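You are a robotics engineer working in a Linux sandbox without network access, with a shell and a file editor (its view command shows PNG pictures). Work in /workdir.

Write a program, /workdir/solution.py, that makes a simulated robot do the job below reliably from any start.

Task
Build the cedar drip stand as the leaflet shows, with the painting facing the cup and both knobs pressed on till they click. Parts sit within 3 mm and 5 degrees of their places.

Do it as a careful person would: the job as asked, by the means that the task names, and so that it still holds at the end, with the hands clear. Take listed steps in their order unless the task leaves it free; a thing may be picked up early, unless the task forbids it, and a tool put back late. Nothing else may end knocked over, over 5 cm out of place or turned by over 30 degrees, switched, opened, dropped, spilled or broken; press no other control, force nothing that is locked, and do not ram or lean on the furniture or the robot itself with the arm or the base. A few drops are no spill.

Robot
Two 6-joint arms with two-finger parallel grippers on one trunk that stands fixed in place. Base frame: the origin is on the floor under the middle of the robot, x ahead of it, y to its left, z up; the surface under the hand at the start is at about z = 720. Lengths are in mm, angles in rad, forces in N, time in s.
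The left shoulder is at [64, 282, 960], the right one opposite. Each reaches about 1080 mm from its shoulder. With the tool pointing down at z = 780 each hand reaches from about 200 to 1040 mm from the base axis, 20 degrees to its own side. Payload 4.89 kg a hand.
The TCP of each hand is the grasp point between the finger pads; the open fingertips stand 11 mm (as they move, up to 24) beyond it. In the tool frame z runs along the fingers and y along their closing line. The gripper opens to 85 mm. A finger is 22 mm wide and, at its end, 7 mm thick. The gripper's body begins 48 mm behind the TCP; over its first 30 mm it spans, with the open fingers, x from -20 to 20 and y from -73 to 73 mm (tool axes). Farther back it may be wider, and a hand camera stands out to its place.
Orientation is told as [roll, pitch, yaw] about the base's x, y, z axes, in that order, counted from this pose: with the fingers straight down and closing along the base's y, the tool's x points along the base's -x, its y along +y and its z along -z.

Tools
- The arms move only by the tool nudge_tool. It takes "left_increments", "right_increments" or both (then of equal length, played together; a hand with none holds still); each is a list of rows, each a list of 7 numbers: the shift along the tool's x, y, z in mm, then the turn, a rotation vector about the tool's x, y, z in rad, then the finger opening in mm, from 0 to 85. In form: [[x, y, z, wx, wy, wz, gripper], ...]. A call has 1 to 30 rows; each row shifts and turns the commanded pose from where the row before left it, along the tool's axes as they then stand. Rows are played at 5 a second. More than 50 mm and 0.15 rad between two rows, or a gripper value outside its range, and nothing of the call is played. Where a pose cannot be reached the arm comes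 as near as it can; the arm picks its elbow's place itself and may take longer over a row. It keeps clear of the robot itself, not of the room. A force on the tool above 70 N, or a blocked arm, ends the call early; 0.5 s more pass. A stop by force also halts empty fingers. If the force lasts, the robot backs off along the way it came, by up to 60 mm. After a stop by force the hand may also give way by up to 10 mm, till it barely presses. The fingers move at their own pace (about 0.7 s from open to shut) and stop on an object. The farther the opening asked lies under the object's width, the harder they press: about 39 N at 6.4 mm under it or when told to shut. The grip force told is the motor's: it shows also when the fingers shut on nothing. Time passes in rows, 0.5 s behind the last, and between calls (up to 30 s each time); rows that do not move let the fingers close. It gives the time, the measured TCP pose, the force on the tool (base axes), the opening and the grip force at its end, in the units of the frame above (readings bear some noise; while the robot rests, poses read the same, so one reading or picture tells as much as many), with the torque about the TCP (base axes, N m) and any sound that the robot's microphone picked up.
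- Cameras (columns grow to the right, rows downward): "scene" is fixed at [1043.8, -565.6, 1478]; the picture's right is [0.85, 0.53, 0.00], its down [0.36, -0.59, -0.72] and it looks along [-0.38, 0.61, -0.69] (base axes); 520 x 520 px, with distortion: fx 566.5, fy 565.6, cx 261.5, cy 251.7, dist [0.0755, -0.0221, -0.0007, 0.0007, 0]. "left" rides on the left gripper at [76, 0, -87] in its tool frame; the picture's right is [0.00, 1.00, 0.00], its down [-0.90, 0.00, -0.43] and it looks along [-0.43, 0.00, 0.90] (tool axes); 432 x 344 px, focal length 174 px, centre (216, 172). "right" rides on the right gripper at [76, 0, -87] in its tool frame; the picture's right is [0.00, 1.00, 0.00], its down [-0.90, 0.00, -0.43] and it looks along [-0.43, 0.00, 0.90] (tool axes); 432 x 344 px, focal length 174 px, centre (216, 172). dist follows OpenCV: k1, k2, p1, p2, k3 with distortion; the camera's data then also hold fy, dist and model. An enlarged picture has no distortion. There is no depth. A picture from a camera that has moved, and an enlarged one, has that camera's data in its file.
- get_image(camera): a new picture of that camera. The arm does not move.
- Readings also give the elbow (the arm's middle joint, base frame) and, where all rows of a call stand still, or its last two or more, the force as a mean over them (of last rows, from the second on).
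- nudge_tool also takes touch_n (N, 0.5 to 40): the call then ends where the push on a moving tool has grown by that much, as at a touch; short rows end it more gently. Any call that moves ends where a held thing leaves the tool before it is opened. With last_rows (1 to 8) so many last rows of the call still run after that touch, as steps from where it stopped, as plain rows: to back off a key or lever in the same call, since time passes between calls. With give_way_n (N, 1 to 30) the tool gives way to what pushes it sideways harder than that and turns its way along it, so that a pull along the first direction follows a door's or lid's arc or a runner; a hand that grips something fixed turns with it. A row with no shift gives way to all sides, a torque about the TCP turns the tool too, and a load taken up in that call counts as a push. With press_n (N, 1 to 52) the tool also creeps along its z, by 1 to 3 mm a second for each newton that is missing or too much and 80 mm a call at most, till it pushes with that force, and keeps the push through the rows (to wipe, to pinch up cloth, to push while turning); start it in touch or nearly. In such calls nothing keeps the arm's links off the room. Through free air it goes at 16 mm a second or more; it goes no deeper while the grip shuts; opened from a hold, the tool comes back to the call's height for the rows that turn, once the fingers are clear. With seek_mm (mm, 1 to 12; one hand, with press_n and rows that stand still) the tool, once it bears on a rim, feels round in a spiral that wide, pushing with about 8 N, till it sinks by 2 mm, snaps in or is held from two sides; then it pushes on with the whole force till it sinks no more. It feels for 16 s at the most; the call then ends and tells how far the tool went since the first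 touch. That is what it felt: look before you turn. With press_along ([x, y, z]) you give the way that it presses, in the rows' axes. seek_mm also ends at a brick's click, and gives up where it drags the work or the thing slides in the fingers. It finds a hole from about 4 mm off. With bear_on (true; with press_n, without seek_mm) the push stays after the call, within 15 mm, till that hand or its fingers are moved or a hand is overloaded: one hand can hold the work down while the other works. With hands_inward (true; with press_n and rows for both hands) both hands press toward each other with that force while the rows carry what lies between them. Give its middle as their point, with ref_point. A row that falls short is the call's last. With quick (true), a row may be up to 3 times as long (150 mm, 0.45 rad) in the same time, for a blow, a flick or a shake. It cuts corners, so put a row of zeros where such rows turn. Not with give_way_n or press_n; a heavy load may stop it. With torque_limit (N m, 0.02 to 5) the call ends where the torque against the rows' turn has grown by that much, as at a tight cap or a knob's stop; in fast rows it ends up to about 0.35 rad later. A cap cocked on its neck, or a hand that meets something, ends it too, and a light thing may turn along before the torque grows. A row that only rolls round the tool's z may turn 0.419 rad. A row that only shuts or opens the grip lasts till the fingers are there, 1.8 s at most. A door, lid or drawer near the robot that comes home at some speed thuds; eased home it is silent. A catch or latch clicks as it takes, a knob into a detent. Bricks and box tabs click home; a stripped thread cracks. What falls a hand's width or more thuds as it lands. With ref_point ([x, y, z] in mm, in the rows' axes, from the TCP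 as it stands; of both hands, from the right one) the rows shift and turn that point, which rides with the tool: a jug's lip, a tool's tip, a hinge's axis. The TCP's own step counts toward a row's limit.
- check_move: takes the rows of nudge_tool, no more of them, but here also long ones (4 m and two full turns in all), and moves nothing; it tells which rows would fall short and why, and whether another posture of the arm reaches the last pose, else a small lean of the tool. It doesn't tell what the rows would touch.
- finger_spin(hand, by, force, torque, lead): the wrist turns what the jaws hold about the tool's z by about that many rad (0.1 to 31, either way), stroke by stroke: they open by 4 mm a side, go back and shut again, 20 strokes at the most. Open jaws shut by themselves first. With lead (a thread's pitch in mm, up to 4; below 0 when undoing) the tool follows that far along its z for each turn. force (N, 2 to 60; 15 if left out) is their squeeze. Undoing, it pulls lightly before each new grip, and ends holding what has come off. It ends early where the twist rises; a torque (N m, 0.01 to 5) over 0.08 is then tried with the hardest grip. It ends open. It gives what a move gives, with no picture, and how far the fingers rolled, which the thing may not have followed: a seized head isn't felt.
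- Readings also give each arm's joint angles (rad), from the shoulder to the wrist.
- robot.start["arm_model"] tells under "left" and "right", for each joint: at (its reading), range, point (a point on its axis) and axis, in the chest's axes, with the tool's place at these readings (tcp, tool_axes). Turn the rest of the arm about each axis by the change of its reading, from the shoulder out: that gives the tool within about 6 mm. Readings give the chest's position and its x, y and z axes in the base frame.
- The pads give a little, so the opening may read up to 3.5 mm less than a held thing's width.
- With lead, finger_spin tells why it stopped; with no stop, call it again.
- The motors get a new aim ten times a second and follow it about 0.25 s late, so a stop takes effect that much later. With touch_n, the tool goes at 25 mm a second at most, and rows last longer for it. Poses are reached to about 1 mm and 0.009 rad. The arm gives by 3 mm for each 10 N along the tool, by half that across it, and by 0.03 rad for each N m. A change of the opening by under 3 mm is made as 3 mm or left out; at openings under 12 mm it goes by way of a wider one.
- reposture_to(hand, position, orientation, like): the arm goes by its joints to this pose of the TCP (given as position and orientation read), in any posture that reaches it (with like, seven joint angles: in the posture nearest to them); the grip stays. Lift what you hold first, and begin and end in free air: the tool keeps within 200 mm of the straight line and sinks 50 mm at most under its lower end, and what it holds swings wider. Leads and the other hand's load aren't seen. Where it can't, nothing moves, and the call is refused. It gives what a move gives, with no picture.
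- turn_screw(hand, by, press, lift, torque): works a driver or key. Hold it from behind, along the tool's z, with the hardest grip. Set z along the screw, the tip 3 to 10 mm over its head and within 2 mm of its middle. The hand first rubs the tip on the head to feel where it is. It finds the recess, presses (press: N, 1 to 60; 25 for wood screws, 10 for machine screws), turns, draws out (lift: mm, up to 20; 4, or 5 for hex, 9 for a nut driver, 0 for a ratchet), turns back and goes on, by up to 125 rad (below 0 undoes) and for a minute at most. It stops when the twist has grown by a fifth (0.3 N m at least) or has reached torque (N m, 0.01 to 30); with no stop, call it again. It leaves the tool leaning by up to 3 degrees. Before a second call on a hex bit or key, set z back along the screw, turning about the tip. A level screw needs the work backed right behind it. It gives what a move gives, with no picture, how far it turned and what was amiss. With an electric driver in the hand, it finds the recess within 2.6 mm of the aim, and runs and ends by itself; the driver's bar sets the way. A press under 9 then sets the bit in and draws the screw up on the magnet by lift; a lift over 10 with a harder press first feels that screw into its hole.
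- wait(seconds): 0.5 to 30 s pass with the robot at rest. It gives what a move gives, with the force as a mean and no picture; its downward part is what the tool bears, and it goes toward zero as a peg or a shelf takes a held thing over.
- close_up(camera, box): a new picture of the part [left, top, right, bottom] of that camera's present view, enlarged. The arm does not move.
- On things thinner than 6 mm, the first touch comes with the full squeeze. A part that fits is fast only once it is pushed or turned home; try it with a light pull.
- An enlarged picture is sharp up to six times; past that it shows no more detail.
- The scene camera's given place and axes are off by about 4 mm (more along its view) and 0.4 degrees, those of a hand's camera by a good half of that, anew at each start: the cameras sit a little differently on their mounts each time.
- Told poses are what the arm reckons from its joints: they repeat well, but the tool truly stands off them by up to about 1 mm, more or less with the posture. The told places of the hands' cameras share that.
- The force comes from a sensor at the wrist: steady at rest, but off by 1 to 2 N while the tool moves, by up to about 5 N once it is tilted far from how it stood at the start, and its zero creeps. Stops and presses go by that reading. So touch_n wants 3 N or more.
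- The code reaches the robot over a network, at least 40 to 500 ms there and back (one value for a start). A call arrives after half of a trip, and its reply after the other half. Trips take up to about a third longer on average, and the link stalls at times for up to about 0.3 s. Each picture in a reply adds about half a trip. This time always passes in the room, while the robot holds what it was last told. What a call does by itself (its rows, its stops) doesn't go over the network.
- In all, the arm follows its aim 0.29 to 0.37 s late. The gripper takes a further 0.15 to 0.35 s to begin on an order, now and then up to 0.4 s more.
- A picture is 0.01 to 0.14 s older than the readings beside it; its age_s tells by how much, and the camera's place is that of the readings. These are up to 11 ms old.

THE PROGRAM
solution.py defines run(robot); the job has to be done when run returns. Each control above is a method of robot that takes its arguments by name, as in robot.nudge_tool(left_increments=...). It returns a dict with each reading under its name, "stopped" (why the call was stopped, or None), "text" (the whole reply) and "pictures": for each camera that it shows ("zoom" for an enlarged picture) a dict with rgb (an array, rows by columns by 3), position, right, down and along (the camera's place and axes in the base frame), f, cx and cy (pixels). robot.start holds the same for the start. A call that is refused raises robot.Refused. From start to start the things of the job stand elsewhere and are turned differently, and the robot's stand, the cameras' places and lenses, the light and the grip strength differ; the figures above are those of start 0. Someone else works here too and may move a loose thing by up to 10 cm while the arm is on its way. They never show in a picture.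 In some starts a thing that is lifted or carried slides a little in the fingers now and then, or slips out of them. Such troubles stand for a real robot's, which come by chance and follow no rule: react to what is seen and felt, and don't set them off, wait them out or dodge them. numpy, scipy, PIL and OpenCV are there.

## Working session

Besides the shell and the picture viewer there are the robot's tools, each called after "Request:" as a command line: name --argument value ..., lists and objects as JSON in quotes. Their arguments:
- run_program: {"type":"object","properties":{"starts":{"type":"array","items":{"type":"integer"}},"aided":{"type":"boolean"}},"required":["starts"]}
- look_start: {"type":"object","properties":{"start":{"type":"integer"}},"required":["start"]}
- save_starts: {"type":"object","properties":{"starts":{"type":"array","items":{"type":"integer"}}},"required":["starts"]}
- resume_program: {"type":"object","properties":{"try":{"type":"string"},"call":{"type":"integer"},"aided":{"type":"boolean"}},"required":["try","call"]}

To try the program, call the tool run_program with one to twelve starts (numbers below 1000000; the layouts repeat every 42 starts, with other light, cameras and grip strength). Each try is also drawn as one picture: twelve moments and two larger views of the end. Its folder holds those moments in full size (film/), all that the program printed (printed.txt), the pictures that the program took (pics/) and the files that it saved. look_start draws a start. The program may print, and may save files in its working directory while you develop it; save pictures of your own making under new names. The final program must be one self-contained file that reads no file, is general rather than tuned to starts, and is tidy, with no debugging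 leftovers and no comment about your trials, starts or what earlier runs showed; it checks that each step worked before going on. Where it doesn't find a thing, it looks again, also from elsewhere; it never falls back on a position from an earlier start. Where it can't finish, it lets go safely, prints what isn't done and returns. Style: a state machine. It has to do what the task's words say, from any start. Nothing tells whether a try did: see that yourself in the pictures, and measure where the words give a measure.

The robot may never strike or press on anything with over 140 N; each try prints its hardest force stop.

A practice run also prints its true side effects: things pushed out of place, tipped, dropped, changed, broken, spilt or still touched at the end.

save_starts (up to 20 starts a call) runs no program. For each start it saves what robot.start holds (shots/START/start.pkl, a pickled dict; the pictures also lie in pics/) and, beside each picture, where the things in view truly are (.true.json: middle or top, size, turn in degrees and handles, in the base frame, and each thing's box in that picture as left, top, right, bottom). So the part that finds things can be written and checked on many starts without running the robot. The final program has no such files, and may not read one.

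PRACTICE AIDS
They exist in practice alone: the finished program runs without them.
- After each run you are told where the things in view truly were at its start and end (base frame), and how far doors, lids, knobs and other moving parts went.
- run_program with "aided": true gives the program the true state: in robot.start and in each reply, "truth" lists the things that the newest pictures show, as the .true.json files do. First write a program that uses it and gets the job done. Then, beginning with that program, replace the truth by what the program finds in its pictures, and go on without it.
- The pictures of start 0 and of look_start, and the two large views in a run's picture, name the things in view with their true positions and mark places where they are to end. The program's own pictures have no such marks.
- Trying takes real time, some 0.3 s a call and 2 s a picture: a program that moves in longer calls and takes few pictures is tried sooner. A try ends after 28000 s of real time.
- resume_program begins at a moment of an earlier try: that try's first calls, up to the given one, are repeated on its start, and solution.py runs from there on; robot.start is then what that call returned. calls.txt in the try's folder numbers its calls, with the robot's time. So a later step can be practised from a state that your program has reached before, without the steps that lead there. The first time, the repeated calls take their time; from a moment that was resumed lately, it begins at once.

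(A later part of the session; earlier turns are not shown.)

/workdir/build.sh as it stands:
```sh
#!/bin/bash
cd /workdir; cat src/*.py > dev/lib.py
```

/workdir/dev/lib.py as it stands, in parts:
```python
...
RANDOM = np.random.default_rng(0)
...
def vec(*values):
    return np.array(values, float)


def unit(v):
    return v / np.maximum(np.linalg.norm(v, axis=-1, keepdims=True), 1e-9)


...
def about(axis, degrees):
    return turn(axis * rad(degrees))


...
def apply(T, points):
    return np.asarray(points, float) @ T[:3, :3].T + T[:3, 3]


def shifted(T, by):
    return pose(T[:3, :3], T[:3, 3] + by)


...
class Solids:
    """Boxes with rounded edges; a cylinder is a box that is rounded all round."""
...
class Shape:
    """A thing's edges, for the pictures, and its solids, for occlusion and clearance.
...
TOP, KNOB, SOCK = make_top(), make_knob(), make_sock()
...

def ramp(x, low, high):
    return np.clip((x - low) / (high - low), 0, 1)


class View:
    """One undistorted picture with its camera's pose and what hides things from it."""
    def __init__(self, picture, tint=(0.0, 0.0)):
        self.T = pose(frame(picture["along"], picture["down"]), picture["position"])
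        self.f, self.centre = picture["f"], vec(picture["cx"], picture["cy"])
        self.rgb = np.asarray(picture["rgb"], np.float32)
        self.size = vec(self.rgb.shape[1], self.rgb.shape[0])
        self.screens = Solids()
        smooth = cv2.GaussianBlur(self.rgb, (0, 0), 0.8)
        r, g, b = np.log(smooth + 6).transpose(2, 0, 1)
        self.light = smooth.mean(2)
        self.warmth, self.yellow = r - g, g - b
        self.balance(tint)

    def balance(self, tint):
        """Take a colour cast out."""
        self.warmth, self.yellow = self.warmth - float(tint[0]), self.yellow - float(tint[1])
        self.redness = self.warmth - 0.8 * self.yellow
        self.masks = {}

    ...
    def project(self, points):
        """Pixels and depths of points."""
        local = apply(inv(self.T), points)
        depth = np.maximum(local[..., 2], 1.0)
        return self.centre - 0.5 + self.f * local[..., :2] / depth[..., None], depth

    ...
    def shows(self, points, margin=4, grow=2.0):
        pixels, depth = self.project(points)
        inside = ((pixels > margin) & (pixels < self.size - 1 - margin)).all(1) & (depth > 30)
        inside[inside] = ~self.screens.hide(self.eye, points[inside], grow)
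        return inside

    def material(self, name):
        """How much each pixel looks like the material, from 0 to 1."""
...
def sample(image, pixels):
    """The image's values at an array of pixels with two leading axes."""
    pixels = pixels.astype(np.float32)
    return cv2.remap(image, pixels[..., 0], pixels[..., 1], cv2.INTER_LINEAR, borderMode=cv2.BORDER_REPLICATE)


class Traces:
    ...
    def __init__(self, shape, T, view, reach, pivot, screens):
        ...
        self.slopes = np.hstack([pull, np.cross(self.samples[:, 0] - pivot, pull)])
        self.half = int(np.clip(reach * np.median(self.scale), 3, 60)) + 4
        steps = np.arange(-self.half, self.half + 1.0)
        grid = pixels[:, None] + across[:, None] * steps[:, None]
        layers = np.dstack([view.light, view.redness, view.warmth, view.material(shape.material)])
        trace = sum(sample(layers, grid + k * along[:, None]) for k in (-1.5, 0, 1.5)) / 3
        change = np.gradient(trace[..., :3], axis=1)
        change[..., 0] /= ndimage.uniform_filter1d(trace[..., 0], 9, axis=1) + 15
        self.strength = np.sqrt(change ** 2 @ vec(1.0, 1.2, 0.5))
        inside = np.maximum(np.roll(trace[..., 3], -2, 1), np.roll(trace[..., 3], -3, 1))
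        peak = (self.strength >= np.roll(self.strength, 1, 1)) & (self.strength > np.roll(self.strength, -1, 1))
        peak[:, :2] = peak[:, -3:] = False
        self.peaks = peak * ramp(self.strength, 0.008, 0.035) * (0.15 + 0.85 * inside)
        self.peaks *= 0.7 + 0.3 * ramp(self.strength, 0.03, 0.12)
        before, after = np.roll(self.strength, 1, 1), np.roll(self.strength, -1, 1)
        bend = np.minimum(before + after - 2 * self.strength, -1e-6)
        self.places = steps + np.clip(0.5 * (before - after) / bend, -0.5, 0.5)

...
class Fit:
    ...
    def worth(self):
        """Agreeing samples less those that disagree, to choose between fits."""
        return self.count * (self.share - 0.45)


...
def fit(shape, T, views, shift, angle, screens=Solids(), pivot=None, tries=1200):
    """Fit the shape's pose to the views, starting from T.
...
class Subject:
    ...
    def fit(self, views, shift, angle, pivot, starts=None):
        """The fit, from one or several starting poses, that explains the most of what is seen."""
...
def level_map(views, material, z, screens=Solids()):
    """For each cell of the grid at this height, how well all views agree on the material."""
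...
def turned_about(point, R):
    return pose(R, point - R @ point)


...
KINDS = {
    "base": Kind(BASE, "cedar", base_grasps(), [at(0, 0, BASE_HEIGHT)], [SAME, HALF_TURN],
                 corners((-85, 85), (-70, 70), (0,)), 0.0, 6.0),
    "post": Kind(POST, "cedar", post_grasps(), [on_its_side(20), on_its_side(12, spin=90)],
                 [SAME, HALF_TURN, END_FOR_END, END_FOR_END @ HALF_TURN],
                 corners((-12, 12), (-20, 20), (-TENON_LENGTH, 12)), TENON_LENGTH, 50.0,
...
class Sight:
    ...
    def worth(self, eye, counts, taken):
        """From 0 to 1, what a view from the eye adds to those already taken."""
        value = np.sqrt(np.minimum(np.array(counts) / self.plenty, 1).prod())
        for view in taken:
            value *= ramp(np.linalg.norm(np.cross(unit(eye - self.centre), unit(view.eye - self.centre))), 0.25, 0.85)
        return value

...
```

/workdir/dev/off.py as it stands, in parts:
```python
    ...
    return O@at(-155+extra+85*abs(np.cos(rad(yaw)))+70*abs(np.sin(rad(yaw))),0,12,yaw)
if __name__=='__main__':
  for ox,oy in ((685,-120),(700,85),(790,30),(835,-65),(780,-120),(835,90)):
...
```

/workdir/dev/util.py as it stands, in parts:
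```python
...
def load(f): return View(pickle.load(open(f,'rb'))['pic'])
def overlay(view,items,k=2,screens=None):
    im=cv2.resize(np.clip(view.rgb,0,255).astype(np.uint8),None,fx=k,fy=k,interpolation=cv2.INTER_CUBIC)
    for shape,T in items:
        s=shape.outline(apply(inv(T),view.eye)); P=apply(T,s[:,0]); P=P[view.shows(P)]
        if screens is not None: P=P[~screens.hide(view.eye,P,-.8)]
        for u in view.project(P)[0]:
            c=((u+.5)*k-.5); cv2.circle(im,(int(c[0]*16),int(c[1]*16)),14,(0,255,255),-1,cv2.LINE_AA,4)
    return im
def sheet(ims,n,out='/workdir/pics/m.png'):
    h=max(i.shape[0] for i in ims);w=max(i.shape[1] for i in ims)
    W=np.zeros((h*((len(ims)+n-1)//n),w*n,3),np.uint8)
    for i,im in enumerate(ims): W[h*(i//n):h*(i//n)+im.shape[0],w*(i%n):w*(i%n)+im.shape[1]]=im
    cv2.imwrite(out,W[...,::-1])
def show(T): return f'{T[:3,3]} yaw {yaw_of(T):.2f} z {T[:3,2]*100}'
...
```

```bash
cd /workdir; grep -v '^  [0-9]* t=.*n=[0-9]*  p=' runs/008_start1/log.txt | cut -c1-170 | sed -n '/locate \[panel/,$p' | grep -v '^== \(carry\|release\|next\|grasp\)'; tail -25 runs/008_start1/log.txt | cut -c1-150
```

```text
== locate [panel] call 119 cpu 72
   fit#27 panel views 2 share 0.89 n 349 moved [-0.11 -0.04 -0.22] [-0.12  0.08 -0.1 ] 0.3s
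    at [640.9 -94.3 727.8] yaw -179.3 z [-0. -0.  1.]
== choose_way [panel] call 124 cpu 74
    plan left cost 0.00 final True mating True grasp [  0.   0. 120.] z [ 0.  0. -1.] x [-1.  0.  0.] goal [683.1  68.  739.9] yaw -133.6 z [0. 0. 1.]
   fit#28 panel views 1 share 0.94 n 158 moved [-0.25  0.05  0.06] [-0.01  0.15  0.19] 0.0s
  130 t=343.4 nudge l n=14 {'touch_n': 5.0} p=[641.2 -95.1 849. ] F=[-0.8  1.2 -0.3] o=22.4  
== align [panel] call 133 cpu 74
   fit#29 stand views 1 share 0.68 n 532 moved [ 1.53 -1.23 -0.01] [0.34 0.18 0.04] 0.1s
   fit#30 stand views 1 share 0.61 n 750 moved [ 0.46 -0.78  0.07] [-0.1   0.18 -0.44] 0.1s
   fit#31 panel views 2 share 0.87 n 466 moved [-1.21  0.59 -2.3 ] [-0.32 -0.71  0.42] 0.4s
  138 t=360.5 nudge l n=7 {'touch_n': 5.0} p=[ 680.    67.2 1030.4] F=[-0.6  0.5 -0.6] o=6.0  
   fit#32 stand views 1 share 0.73 n 621 moved [-1.06  0.39  0.1 ] [-0.11  0.13 -0.35] 0.1s
   fit#33 stand views 1 share 0.74 n 872 moved [-0.83  1.02  0.18] [-0.01  0.16 -0.09] 0.1s
   fit#34 panel views 2 share 0.99 n 330 moved [ 1.04 -0.2   2.13] [ 0.45  0.36 -0.19] 0.1s
== insert [panel] call 143 cpu 78
  150 t=383.9 nudge l n=30 {'touch_n': 6.0} p=[683.   67.6 947.2] F=[-0.2  0.1 -0.4] o=6.0  
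  151 t=390.6 nudge l n=30 {'touch_n': 6.0} p=[683.4  68.2 871.9] F=[-1.6 -0.6 -0.5] o=6.0  
  152 t=392.7 nudge l n=7 {'touch_n': 6.0} p=[683.6  68.1 861. ] F=[-0.8 -0.2  0.7] o=6.0 stopped in row 7 (left hand): the force on the tool changed by as much as was as
== check [panel] call 154 cpu 78
   fit#35 stand views 1 share 0.79 n 664 moved [-0.57  0.54  0.13] [-0.12  0.04  0.14] 0.1s
   fit#36 stand views 1 share 0.77 n 565 moved [-0.68 -0.43 -0.06] [-0.08  0.17  0.38] 0.1s
   fit#37 panel views 2 share 0.96 n 332 moved [-1.06 -0.2   0.14] [ 0.01 -0.04 -0.29] 0.1s
== locate [cup] call 158 cpu 81
   fit#38 cup views 2 share 0.98 n 492 moved [-0.35 -2.22  7.27] [-11.38  -3.15  -0.  ] 2.0s
    at [580.6 458.  725.2] yaw -0.0 z [-0.    0.22  0.98]
== choose_way [cup] call 163 cpu 84
    plan left cost 0.00 final True mating True grasp [ 2.  0. 58.] z [-0.26  0.   -0.97] x [-0.97  0.    0.26] goal [651.3  98.  739.9] yaw 136.5 z [0. 0. 1.]
   fit#39 cup views 1 share 1.00 n 167 moved [-0.07  0.17  0.03] [-0.03 -0.    0.  ] 0.0s
  168 t=432.7 nudge l n=14 {'touch_n': 5.0} p=[582.5 470.9 781.7] F=[-1.5  1.  -0.5] o=72.4  
== align [cup] call 172 cpu 84
   fit#40 stand views 1 share 0.73 n 160 moved [-0.3  -0.06  0.02] [-0.02 -0.01 -0.37] 0.1s
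   fit#41 stand views 1 share 0.00 n 0 moved [-0.  0. -0.] [0. 0. 0.] 0.0s
   fit#42 cup views 1 share 0.98 n 201 moved [-0.46 -0.01 -0.2 ] [ 0.26 -0.11  0.  ] 0.2s
  177 t=458.7 nudge l n=7 {'touch_n': 5.0} p=[650.4  99.7 809.4] F=[-0.6  0.7 -1. ] o=55.2  
   fit#43 stand views 1 share 0.65 n 65 moved [ 0.13 -0.32  0.01] [-0.01 -0.    0.07] 0.0s
   fit#44 stand views 1 share 0.81 n 141 moved [-0.31 -0.1  -0.05] [ 0.   -0.04  0.02] 0.1s
   fit#45 cup views 2 share 0.96 n 294 moved [ 0.01 -0.64 -0.64] [-0.11  0.03 -0.  ] 0.0s
== insert [cup] call 181 cpu 90
  188 t=474.0 nudge l n=4 {'touch_n': 6.0} p=[650.  100.  797.9] F=[-0.4  0.5  0.5] o=55.2 stopped in row 4 (left hand): the force on the tool changed by as much as was a
== check [cup] call 190 cpu 91
   fit#46 stand views 1 share 0.83 n 108 moved [-0.6  -0.1  -0.02] [0.03 0.   0.21] 0.1s
   fit#47 stand views 1 share 0.88 n 136 moved [-0.08 -0.04 -0.05] [ 0.02 -0.04  0.09] 0.1s
   fit#48 cup views 2 share 0.95 n 336 moved [0.49 0.6  0.56] [ 0.14 -0.49 -0.  ] 0.1s
== locate [top board] call 192 cpu 91
   fit#49 top views 2 share 0.98 n 522 moved [-0.28  0.71  0.42] [ 0.06  0.27 -0.  ] 0.2s
    at [764.6 327.  739.9] yaw 90.9 z [-0.  0.  1.]
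== choose_way [top board] call 196 cpu 92
    plan left cost 0.24 final True mating True grasp [ 0. 39. 17.] z [ 0.  0. -1.] x [-1.  0.  0.] goal [669.   82.1 899.9] yaw -133.8 z [0. 0. 1.]
   fit#50 top views 1 share 1.00 n 254 moved [-0.18 -0.7   0.38] [ 0.15 -0.15 -0.03] 0.0s
  201 t=499.5 nudge l n=14 {'touch_n': 5.0} p=[725.5 326.5 755.7] F=[-0.1  0.4 -0.4] o=74.8  
== align [top board] call 205 cpu 93
   fit#51 stand views 1 share 0.60 n 656 moved [-2.05 -2.41  0.25] [ 0.04  0.13 -1.06] 0.1s
   fit#52 stand views 1 share 0.58 n 536 moved [ 0.36 -1.23  0.14] [ 0.    0.23 -0.4 ] 0.1s
   fit#53 top views 2 share 0.78 n 732 moved [-2.64 -2.94  0.3 ] [-0.2  -0.17 -0.51] 0.5s
  213 t=533.8 nudge l n=7 {'touch_n': 5.0} p=[695.7  54.3 950.6] F=[-0.6  0.  -2.2] o=60.8  
   fit#54 stand views 1 share 0.62 n 278 moved [1.15 1.83 0.05] [ 0.01 -0.03  0.79] 0.1s
   fit#55 stand views 1 share 0.66 n 537 moved [ 1.33  0.85 -0.06] [0.05 0.09 0.47] 0.1s
   fit#56 top views 2 share 0.94 n 580 moved [ 2.71  0.07 -0.31] [-0.15  0.02  0.2 ] 0.1s
== insert [top board] call 218 cpu 98
  225 t=557.5 nudge l n=14 {'touch_n': 6.0} p=[697.9  55.1 915.9] F=[-0.4  0.7 -0.7] o=60.8 stopped in row 14 (left hand): the force on the tool changed by as much as was
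== check [top board] call 227 cpu 98
   fit#57 stand views 1 share 0.72 n 141 moved [ 0.58  1.14 -0.05] [ 0.04 -0.05  0.46] 0.1s
   fit#58 stand views 1 share 0.67 n 462 moved [0.26 1.24 0.08] [-0.   -0.03  0.86] 0.1s
   fit#59 top views 2 share 0.87 n 566 moved [-0.28  0.14  0.03] [ 0.05  0.1  -0.42] 0.1s
== locate [first knob] call 229 cpu 99
   fit#60 knob views 2 share 0.92 n 334 moved [ 3.08 -4.   -0.15] [47.04 78.61 74.2 ] 1.9s
    at [ 723.8 -116.2  738. ] yaw 105.4 z [0.96 0.26 0.11]
== choose_way [first knob] call 234 cpu 102
    plan right cost 1.31 final True mating True grasp [ 0. 16. 26.] z [-0.   -0.88 -0.47] x [ 0.    0.47 -0.88] goal [726.1 113.7 913.9] yaw -178.5 z [0. 0. 1.]
   fit#61 knob views 1 share 0.94 n 124 moved [-0.1  -0.11  0.14] [0.03 0.11 0.  ] 0.0s
  239 t=588.1 nudge r n=14 {'touch_n': 5.0} p=[ 747.6 -111.   756.2] F=[ 0.4  0.7 -0.5] o=36.0  
== align [first knob] call 243 cpu 103
   fit#62 stand views 1 share 0.85 n 170 moved [-0.81 -0.47  0.14] [-0.06  0.02  0.05] 0.1s
   fit#63 stand views 1 share 0.71 n 121 moved [-0.    1.74 -0.02] [-0.01 -0.01 -0.08] 0.1s
   fit#64 knob views 2 share 0.91 n 159 moved [ 0.28 -2.05  0.07] [ 2.07 -1.42  0.09] 0.3s
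  248 t=606.9 nudge r n=7 {'touch_n': 5.0} p=[726.9  96.6 959.8] F=[1.6 2.  0.6] o=24.4  
   fit#65 stand views 1 share 0.81 n 91 moved [ 0.71  0.17 -0.02] [ 0.   -0.02 -0.07] 0.1s
   fit#66 stand views 1 share 0.89 n 116 moved [ 0.49  0.23 -0.26] [ 0.   -0.02  0.02] 0.1s
   fit#67 knob views 2 share 0.83 n 145 moved [-0.34  1.63 -0.04] [-0.14 -0.04 -0.  ] 0.0s
== insert [first knob] call 250 cpu 105
  257 t=616.2 nudge r n=8 {'touch_n': 6.0} p=[726.8  97.7 941.5] F=[1.2 1.8 2. ] o=24.4 stopped in row 8 (right hand): the force on the tool changed by as much as was ask
== press [first knob] call 259 cpu 105
  263 t=635.5 nudge l n=18 {'touch_n': 4.0} p=[726.  113.6 970.9] F=[-0.4  0.1  1.5] o=0.0 stopped in row 15 (left hand): the force on the tool changed by as much as was 
  264 t=638.7 nudge l n=12 {'press_n': 50.0, 'press_along': [0.0005909660510582617, -0.0007353567031519763, 0.9999995550047232]} p=[727.6 113.6 969.1] F=[-3.6  3.2 50.2] 
== check [first knob] call 266 cpu 106
   fit#68 stand views 1 share 0.83 n 97 moved [0.85 1.19 0.02] [ 0.02  0.02 -0.3 ] 0.0s
   fit#69 stand views 1 share 0.98 n 58 moved [ 0.6   0.77 -0.04] [ 0.01 -0.   -0.19] 0.0s
   fit#70 knob views 2 share 0.96 n 205 moved [-0.09 -0.25  0.41] [ 0.09  0.01 -0.  ] 0.0s
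== locate [second knob] call 269 cpu 107
   fit#71 knob views 2 share 0.49 n 212 moved [-0.36  9.81  4.67] [ 80.23 -35.48 -30.02] 2.0s
   fit#72 knob views 2 share 0.70 n 433 moved [ 6.83  0.2  -0.57] [50.4  59.81 66.  ] 2.3s
    at [843.5  48.6 734.8] yaw 88.6 z [ 0.96 -0.02  0.29]
== choose_way [second knob] call 292 cpu 117
    plan right cost 1.40 final True mating True grasp [-4. 15. 22.] z [ 0.25 -0.93 -0.26] x [ 0.07 -0.25  0.97] goal [640.7  23.1 913.9] yaw -163.8 z [0. 0. 1.]
   fit#73 knob views 1 share 0.50 n 109 moved [-1.72 -0.65  0.23] [-0.    0.04 -0.  ] 0.0s
  298 t=736.3 nudge r n=14 {'touch_n': 5.0} p=[860.2  44.  756.2] F=[ 0.1  0.3 -0.1] o=36.9  
!! SETBACK it is not between the fingers
== recover [second knob] call 299 cpu 118
== give_up [second knob] call 299 cpu 118
END calls 299 cpu 117.712715423
  277 t=678.7 nudge l n=14  p=[ 763.5  303.7 1074.8] F=[-0.2 -0.1 -0.6] o=85.2  
  279 t=681.3 nudge l n=8  p=[ 703.5   34.2 1075.4] F=[ 0.2  1.  -0.3] o=85.2  
  281 t=686.1 nudge l n=19  p=[ 470.4  441.  1159.6] F=[-0.3  1.  -0.5] o=85.2  
  282 t=687.8 nudge r n=5  p=[ 533.8 -445.5 1075.7] F=[-0.1  0.1 -0.2] o=36.9  
  284 t=691.6 nudge r n=14  p=[ 763.3 -354.7 1075.9] F=[ 0.4  0.  -0.3] o=36.9  
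  286 t=694.1 nudge r n=8  p=[ 702.7  -85.3 1075.2] F=[ 0.4 -0.2 -0.4] o=36.9  
  288 t=698.7 nudge r n=17  p=[ 470.7 -441.  1159.9] F=[ 0.1  0.  -0.4] o=36.9  
  289 t=707.3 nudge l n=28  p=[864.8  85.4 837.6] F=[-0.2  0.6  0.2] o=85.2  
  291 t=713.4 nudge l n=24  p=[853.3 -16.1 822.9] F=[ 1.3  0.4 -1.2] o=85.2  
   fit#72 knob views 2 share 0.70 n 433 moved [ 6.83  0.2  -0.57] [50.4  59.81 66.  ] 2.3s
    at [843.5  48.6 734.8] yaw 88.6 z [ 0.96 -0.02  0.29]
== choose_way [second knob] call 292 cpu 117
    plan right cost 1.40 final True mating True grasp [-4. 15. 22.] z [ 0.25 -0.93 -0.26] x [ 0.07 -0.25  0.97] goal [640.7  23.1 913.9] yaw -163.8 z 
== grasp [second knob] call 292 cpu 117
  293 t=723.1 nudge l n=30  p=[ 507.9  441.1 1161.1] F=[ 0.8  0.8 -0.5] o=85.2  
  294 t=724.6 nudge l n=4  p=[ 470.3  442.3 1159.2] F=[-0.1  0.9 -0.1] o=85.2  
  295 t=725.7 nudge r n=1  p=[ 470.6 -441.  1159.9] F=[0.5 0.  0.4] o=36.9  
  296 t=732.4 nudge r n=29  p=[857.8  30.7 808.8] F=[ 0.6 -0.3 -0.1] o=36.9  
   fit#73 knob views 1 share 0.50 n 109 moved [-1.72 -0.65  0.23] [-0.    0.04 -0.  ] 0.0s
  298 t=736.3 nudge r n=14 {'touch_n': 5.0} p=[860.2  44.  756.2] F=[ 0.1  0.3 -0.1] o=36.9  
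  299 t=737.7 nudge r n=1  p=[860.2  43.9 756.7] F=[0.2 0.5 1.2] o=30.0  
!! SETBACK it is not between the fingers
== recover [second knob] call 299 cpu 118
== give_up [second knob] call 299 cpu 118
END calls 299 cpu 117.712715423
```

```bash
cd /workdir/dev; cat > vf.py <<'E'
from util import *
import sys
def unpack(d):
    T=d['T']; v=View(dict(along=T[:3,2],down=T[:3,1],position=T[:3,3],f=d['f'],cx=d['centre'][0],cy=d['centre'][1],rgb=d['rgb']),d['tint'])
    v.screens=Solids(*d['screens']); return v
def loadfit(run,n):
    d=pickle.load(open(glob.glob(f'/workdir/runs/{run}*/fit{n:03d}.pkl')[0],'rb'))
    d['views']=[unpack(v) for v in d['views']]; d['screens']=Solids(*d['screens'])
    if d['name']=='stand':
        s=Shape('cedar',4.); s.samples,s.lathes=d['shape'][:2]; s.solids=Solids(*d['shape'][2]); s.screens=Solids(*d['shape'][3]); d['shape']=s
    else: d['shape']=KINDS[d['name']].shape
    return d
if __name__=='__main__':
    ims=[]
    for n in map(int,sys.argv[2:]):
        d=loadfit(sys.argv[1],n)
        for v in d['views']:
            im=overlay(v,[(d['shape'],d['found'])],1,d['screens']); cv2.putText(im,f"{n} {d['share']:.2f}",(4,14),0,.5,(255,255,255)); ims.append(cv2.resize(im,(int(im.shape[1]*400/im.shape[0]),400),interpolation=cv2.INTER_AREA))
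    sheet(ims,min(len(ims),4))
E
python vf.py 008_start1 71 72 73 60 64
```

```text
(no output)
```

View /workdir/pics/m.png

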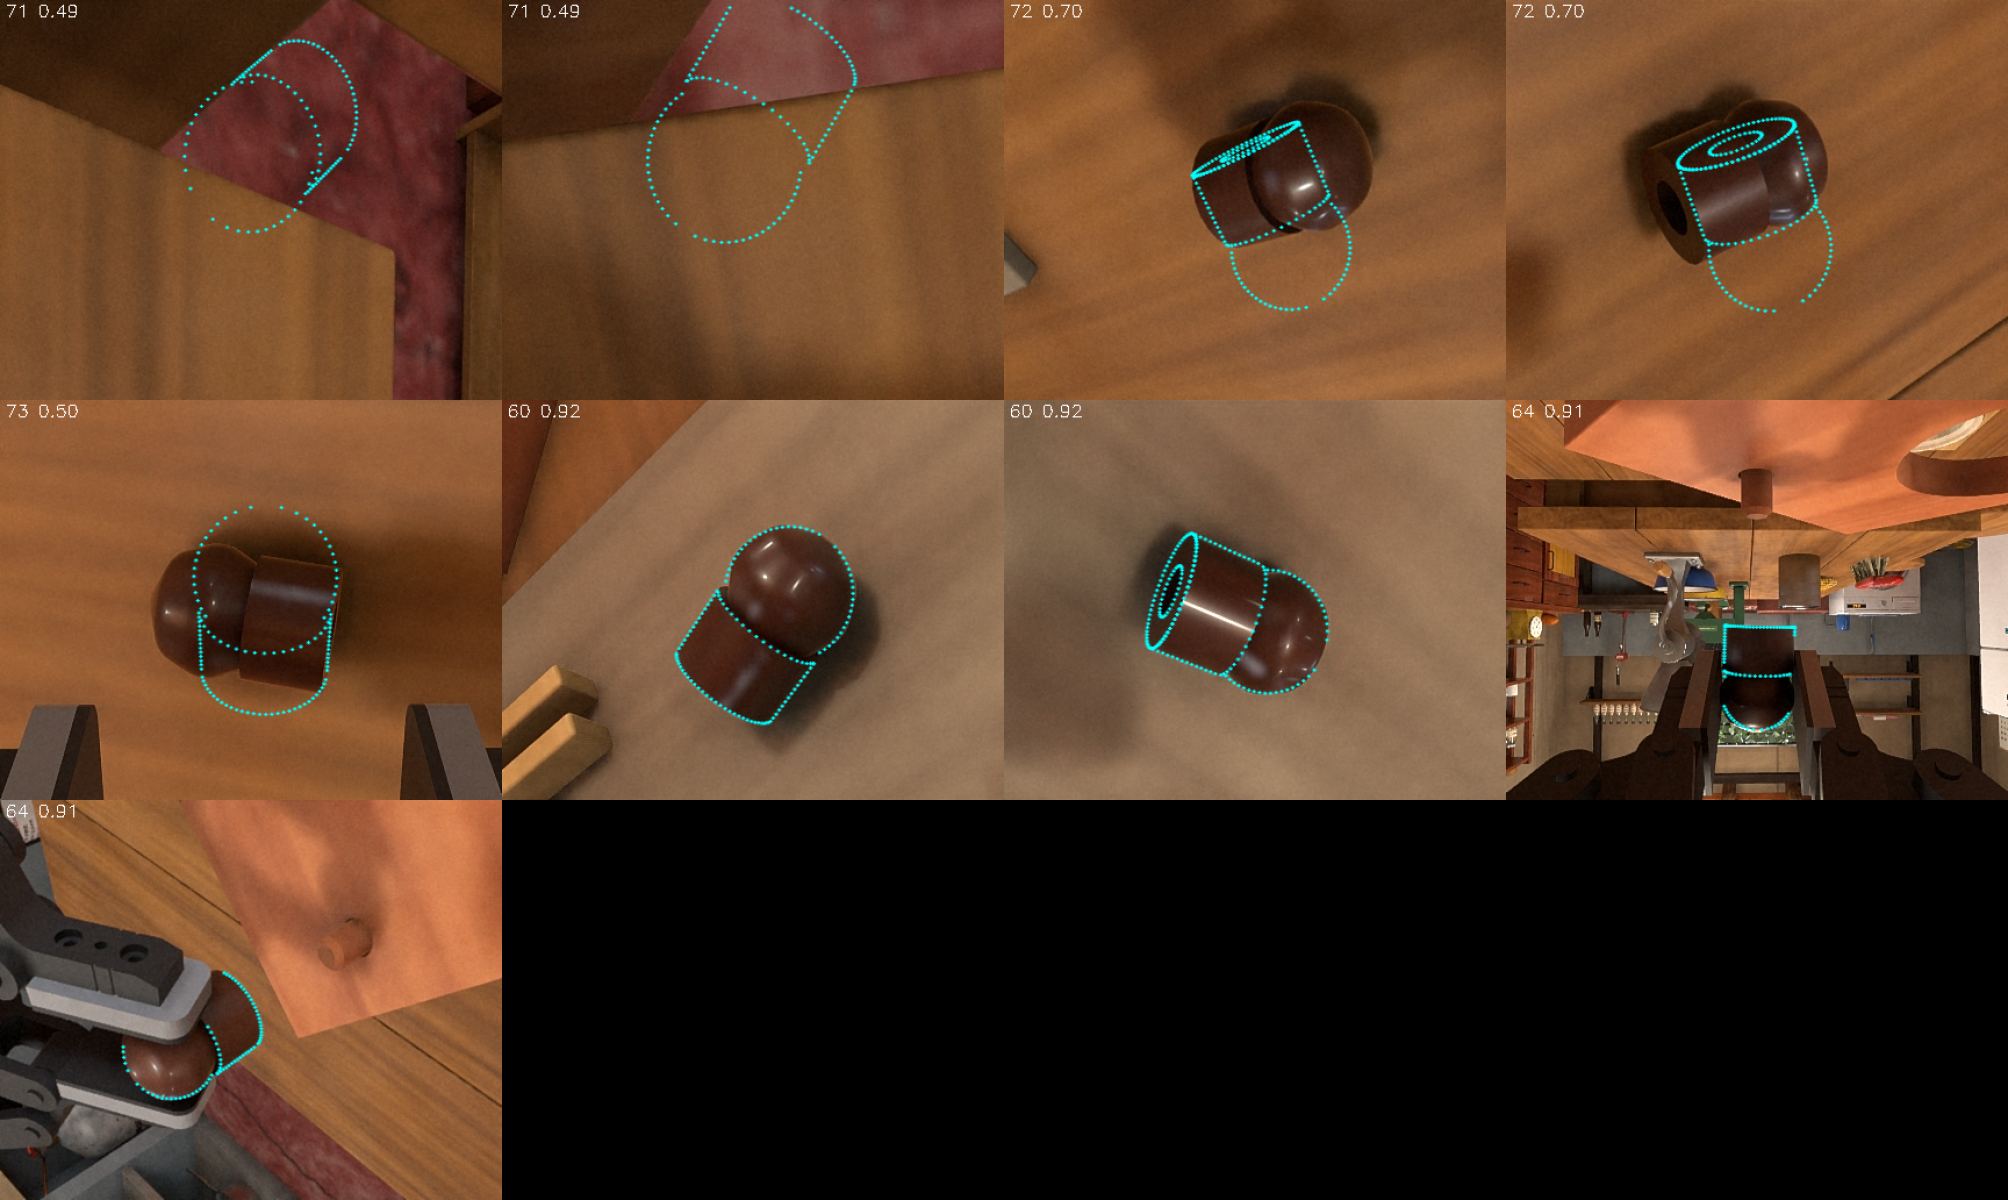

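```bash
cd /workdir/dev; cat > k1.py <<'E'
from vf import *
ims=[]
for n in (72,60):
    d=loadfit('008_start1',n)
    for v in d['views']:
        ims.append(np.dstack([v.material('dark')*255]*3).astype(np.uint8))
        c=v.project(apply(d['T'],vec(0,0,16))[None])[0][0].astype(int); print(n,c,v.rgb[c[1],c[0]],v.redness[c[1],c[0]],v.warmth[c[1],c[0]],v.yellow[c[1],c[0]],'bg',v.rgb[20,20],v.redness[20,20],v.yellow[20,20],v.rgb.shape)
    fs=[fit(KNOB,T,d['views'],d['shift'],d['angle'],d['screens'],d['pivot'],800) for T in d['starts']]
    for f in sorted(fs,key=lambda f:-f.worth())[:8]: print('  ',f'{f.share:.2f} {f.count} {f.worth():.0f}',show(f.T))
for k in (1,2):
    vs=[unpack(x) for x in pickle.load(open(f'/workdir/runs/008_start1/survey{k}.pkl','rb'))]
    print([x['tint'] for x in pickle.load(open(f'/workdir/runs/008_start1/survey{k}.pkl','rb'))])
    f=level_map(vs,'dark',733); ims.append(np.dstack([f*255]*3).clip(0,255).astype(np.uint8)[::-1])
    for v in vs:
        P=vec(852,52,733)[None]
        if v.shows(P)[0]:
            c=np.rint(v.project(P)[0][0]).astype(int); print(k,v.rgb[c[1],c[0]],v.redness[c[1],c[0]],v.yellow[c[1],c[0]],v.light[c[1],c[0]],v.material('dark')[c[1],c[0]])
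sheet(ims,3)
E
python k1.py
```

```text
72 [218 173] [26. 13.  7.] 0.23300502 0.58636636 0.44170165 bg [144.  88.  43.] -0.066405475 0.6943257 (344, 432, 3)
72 [216 168] [92. 67. 57.] 0.1647731 0.32097238 0.1952491 bg [138.  90.  59.] 0.057180732 0.44601393 (344, 432, 3)
   0.69 433 104 [843.64  48.68 734.67] yaw 84.88 z [95.27 -2.88 30.26]
   0.66 432 91 [844.12  50.42 734.13] yaw 75.40 z [ 94.69 -17.52  26.96]
   0.65 377 74 [843.97  48.93 743.59] yaw 105.52 z [ 60.55  12.09 -78.66]
   0.61 405 63 [850.36  46.18 740.9 ] yaw 153.65 z [-20.18  13.45 -97.01]
   0.62 359 61 [844.45  53.79 744.14] yaw 56.35 z [ 43.51 -48.15 -76.08]
   0.63 320 58 [852.14  35.57 730.18] yaw 176.54 z [ 6.14 99.5   7.92]
   0.62 340 57 [858.31  49.85 740.68] yaw -98.58 z [-79.6   -2.77 -60.47]
   0.59 384 52 [843.84  41.36 742.36] yaw 140.66 z [ 52.06  61.49 -59.24]
60 [217 178] [99. 78. 76.] 0.17608565 0.20031798 0.030290402 bg [98. 46. 23.] 0.20301849 0.59178835 (344, 432, 3)
60 [211 170] [60. 32. 20.] 0.25615963 0.5198029 0.3295541 bg [122.  94.  72.] 0.003079608 0.26839903 (344, 432, 3)
   0.92 335 158 [ 723.74 -116.22  738.04] yaw 104.57 z [95.78 26.42 11.35]
   0.92 334 157 [ 723.73 -116.22  738.03] yaw 103.84 z [95.82 26.26 11.38]
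   0.67 374 83 [ 731.44 -114.5   738.89] yaw 98.79 z [ 83.3    2.67 -55.27]
   0.68 361 82 [ 745.66 -114.53  744.74] yaw -147.76 z [-47.56  57.03 -66.98]
   0.66 381 78 [ 730.46 -116.51  741.77] yaw 141.01 z [ 53.1   63.94 -55.61]
   0.65 384 75 [ 744.51 -108.16  747.42] yaw -50.12 z [-37.83 -38.82 -84.03]
   0.64 376 73 [ 732.9  -119.6   744.15] yaw 173.36 z [  5.79  76.42 -64.23]
   0.64 336 62 [ 749.86 -108.77  739.8 ] yaw -74.85 z [-96.41 -26.48  -2.13]
[array([-0.02, -0.04]), array([-0.02, -0.04]), array([-0.02, -0.04]), array([ 0.02, -0.  ]), array([ 0.02, -0.  ]), array([ 0.02, -0.  ])]
1 [90. 62. 47.] 0.16437766 0.2548701 67.057915 1.0
1 [66. 36. 26.] 0.25419417 0.3251306 44.493343 1.0
1 [110.  78.  69.] 0.22627315 0.14956836 73.395805 1.0
1 [67. 40. 30.] 0.20584315 0.21325283 53.391926 1.0
[array([-0.03, -0.05]), array([-0.03, -0.05]), array([-0.03, -0.05]), array([0.02, 0.  ]), array([0.02, 0.  ]), array([0.02, 0.  ])]
2 [81. 55. 46.] 0.21641152 0.20189764 64.41839 1.0
2 [71. 40. 28.] 0.22381994 0.32829905 48.95038 1.0
2 [63. 31. 20.] 0.28007528 0.36222765 39.357376 1.0
2 [78. 47. 34.] 0.24069308 0.285135 50.556427 1.0
2 [56. 26. 12.] 0.1845654 0.32322523 47.730194 1.0
```

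View /workdir/pics/m.png

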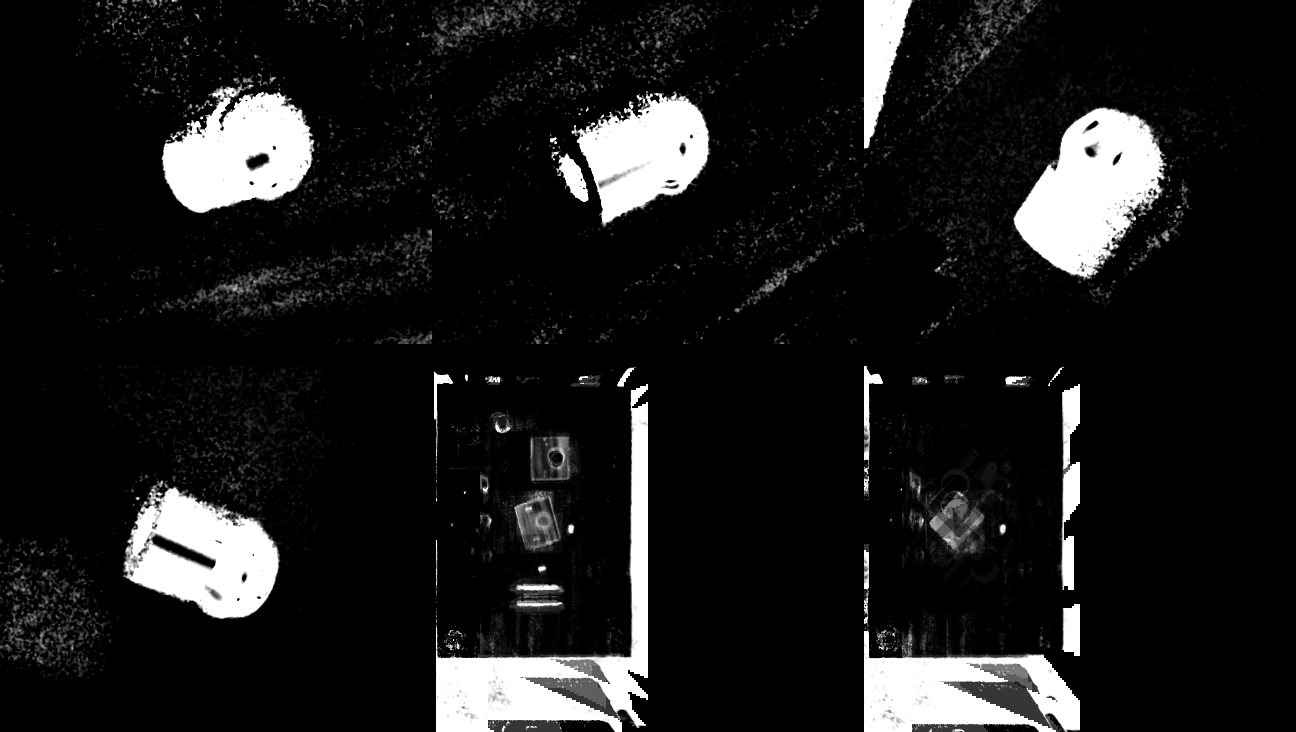

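```bash
cd /workdir; grep '^  264 ' runs/008_start1/log.txt | cut -c150-; python - <<'E'
p='src/30_vision.py'; s=open(p).read()
s=s.replace('''        self.balance(tint)

''','''        self.balance(tint)
        layers = np.dstack([np.log(self.light + 15), self.redness, self.warmth])
        slope = np.sqrt(sum(g ** 2 for g in np.gradient(layers, axis=(0, 1))) @ EDGE_WEIGHTS / 2)
        self.grain = np.minimum(cv2.medianBlur(np.uint8(np.minimum(slope * 2000, 255)), 17) / np.float32(2000), GCAP)

''',1)
s=s.replace('''def ramp(x, low, high):''','''EDGE_WEIGHTS = vec(1.0, 1.2, 0.5)
GCAP, GK = 0.035, 1.5


def ramp(x, low, high):''')
s=s.replace("np.sqrt(change ** 2 @ vec(1.0, 1.2, 0.5))","np.sqrt(change ** 2 @ EDGE_WEIGHTS)")
s=s.replace("peak * ramp(self.strength, 0.008, 0.035) *","peak * ramp(self.strength - GK * sample(view.grain, grid), 0.003, 0.025) *")
open(p,'w').write(s)
E
./build.sh; cd dev; cat > k2.py <<'E'
from vf import *
import lib
D={n:loadfit('008_start1',n) for n in list(range(1,71))}
for GK in (0,1.0,1.5,2.0):
    lib.GK=GK; out={}
    for n,d in D.items():
        if d['share']==0: continue
        piv=d['pivot']; sh=d['shape']
        a=fit(sh,d['found'],d['views'],1.,.5,d['screens'],piv,0).share
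        w=[]
        for k in range(3):
            T=shifted(d['found']@turned_about(piv,about(unit(RANDOM.normal(size=3)),25)),unit(RANDOM.normal(size=3))*12)
            w.append(fit(sh,T,d['views'],2.,1.,d['screens'],piv,800).share)
        out.setdefault(d['name'],[]).append((a,max(w)))
    print('GK',GK)
    for k,v in out.items():
        v=np.array(v); print(f'   {k:6s} right min {v[:,0].min():.2f} mean {v[:,0].mean():.2f}  wrong mean {v[:,1].mean():.2f} max {v[:,1].max():.2f}')
E
python k2.py; python vf.py 008_start1 51 52 53 30 54 55 20
```

```text
] F=[-3.6  3.2 50.2] o=0.0  {'heard': 'snap'}
GK 0
   base   right min 0.86 mean 0.92  wrong mean 0.31 max 0.38
   post   right min 0.67 mean 0.82  wrong mean 0.36 max 0.63
   stand  right min 0.62 mean 0.82  wrong mean 0.41 max 0.68
   panel  right min 0.87 mean 0.93  wrong mean 0.46 max 0.52
   cup    right min 0.95 mean 0.98  wrong mean 0.71 max 0.83
   top    right min 0.79 mean 0.92  wrong mean 0.28 max 0.36
   knob   right min 0.83 mean 0.92  wrong mean 0.63 max 0.75
GK 1.0
   base   right min 0.85 mean 0.89  wrong mean 0.15 max 0.19
   post   right min 0.61 mean 0.77  wrong mean 0.20 max 0.37
   stand  right min 0.55 mean 0.76  wrong mean 0.18 max 0.39
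   panel  right min 0.86 mean 0.91  wrong mean 0.26 max 0.37
   cup    right min 0.94 mean 0.97  wrong mean 0.45 max 0.57
   top    right min 0.75 mean 0.90  wrong mean 0.12 max 0.19
   knob   right min 0.80 mean 0.90  wrong mean 0.32 max 0.42
GK 1.5
   base   right min 0.83 mean 0.87  wrong mean 0.14 max 0.20
   post   right min 0.56 mean 0.73  wrong mean 0.15 max 0.20
   stand  right min 0.50 mean 0.71  wrong mean 0.13 max 0.26
   panel  right min 0.85 mean 0.90  wrong mean 0.27 max 0.44
   cup    right min 0.92 mean 0.96  wrong mean 0.33 max 0.49
   top    right min 0.72 mean 0.89  wrong mean 0.10 max 0.11
   knob   right min 0.77 mean 0.88  wrong mean 0.31 max 0.44
GK 2.0
   base   right min 0.81 mean 0.85  wrong mean 0.15 max 0.21
   post   right min 0.51 mean 0.68  wrong mean 0.13 max 0.18
   stand  right min 0.43 mean 0.67  wrong mean 0.12 max 0.26
   panel  right min 0.82 mean 0.88  wrong mean 0.17 max 0.25
   cup    right min 0.89 mean 0.94  wrong mean 0.40 max 0.52
   top    right min 0.70 mean 0.88  wrong mean 0.08 max 0.10
   knob   right min 0.75 mean 0.85  wrong mean 0.20 max 0.30
```

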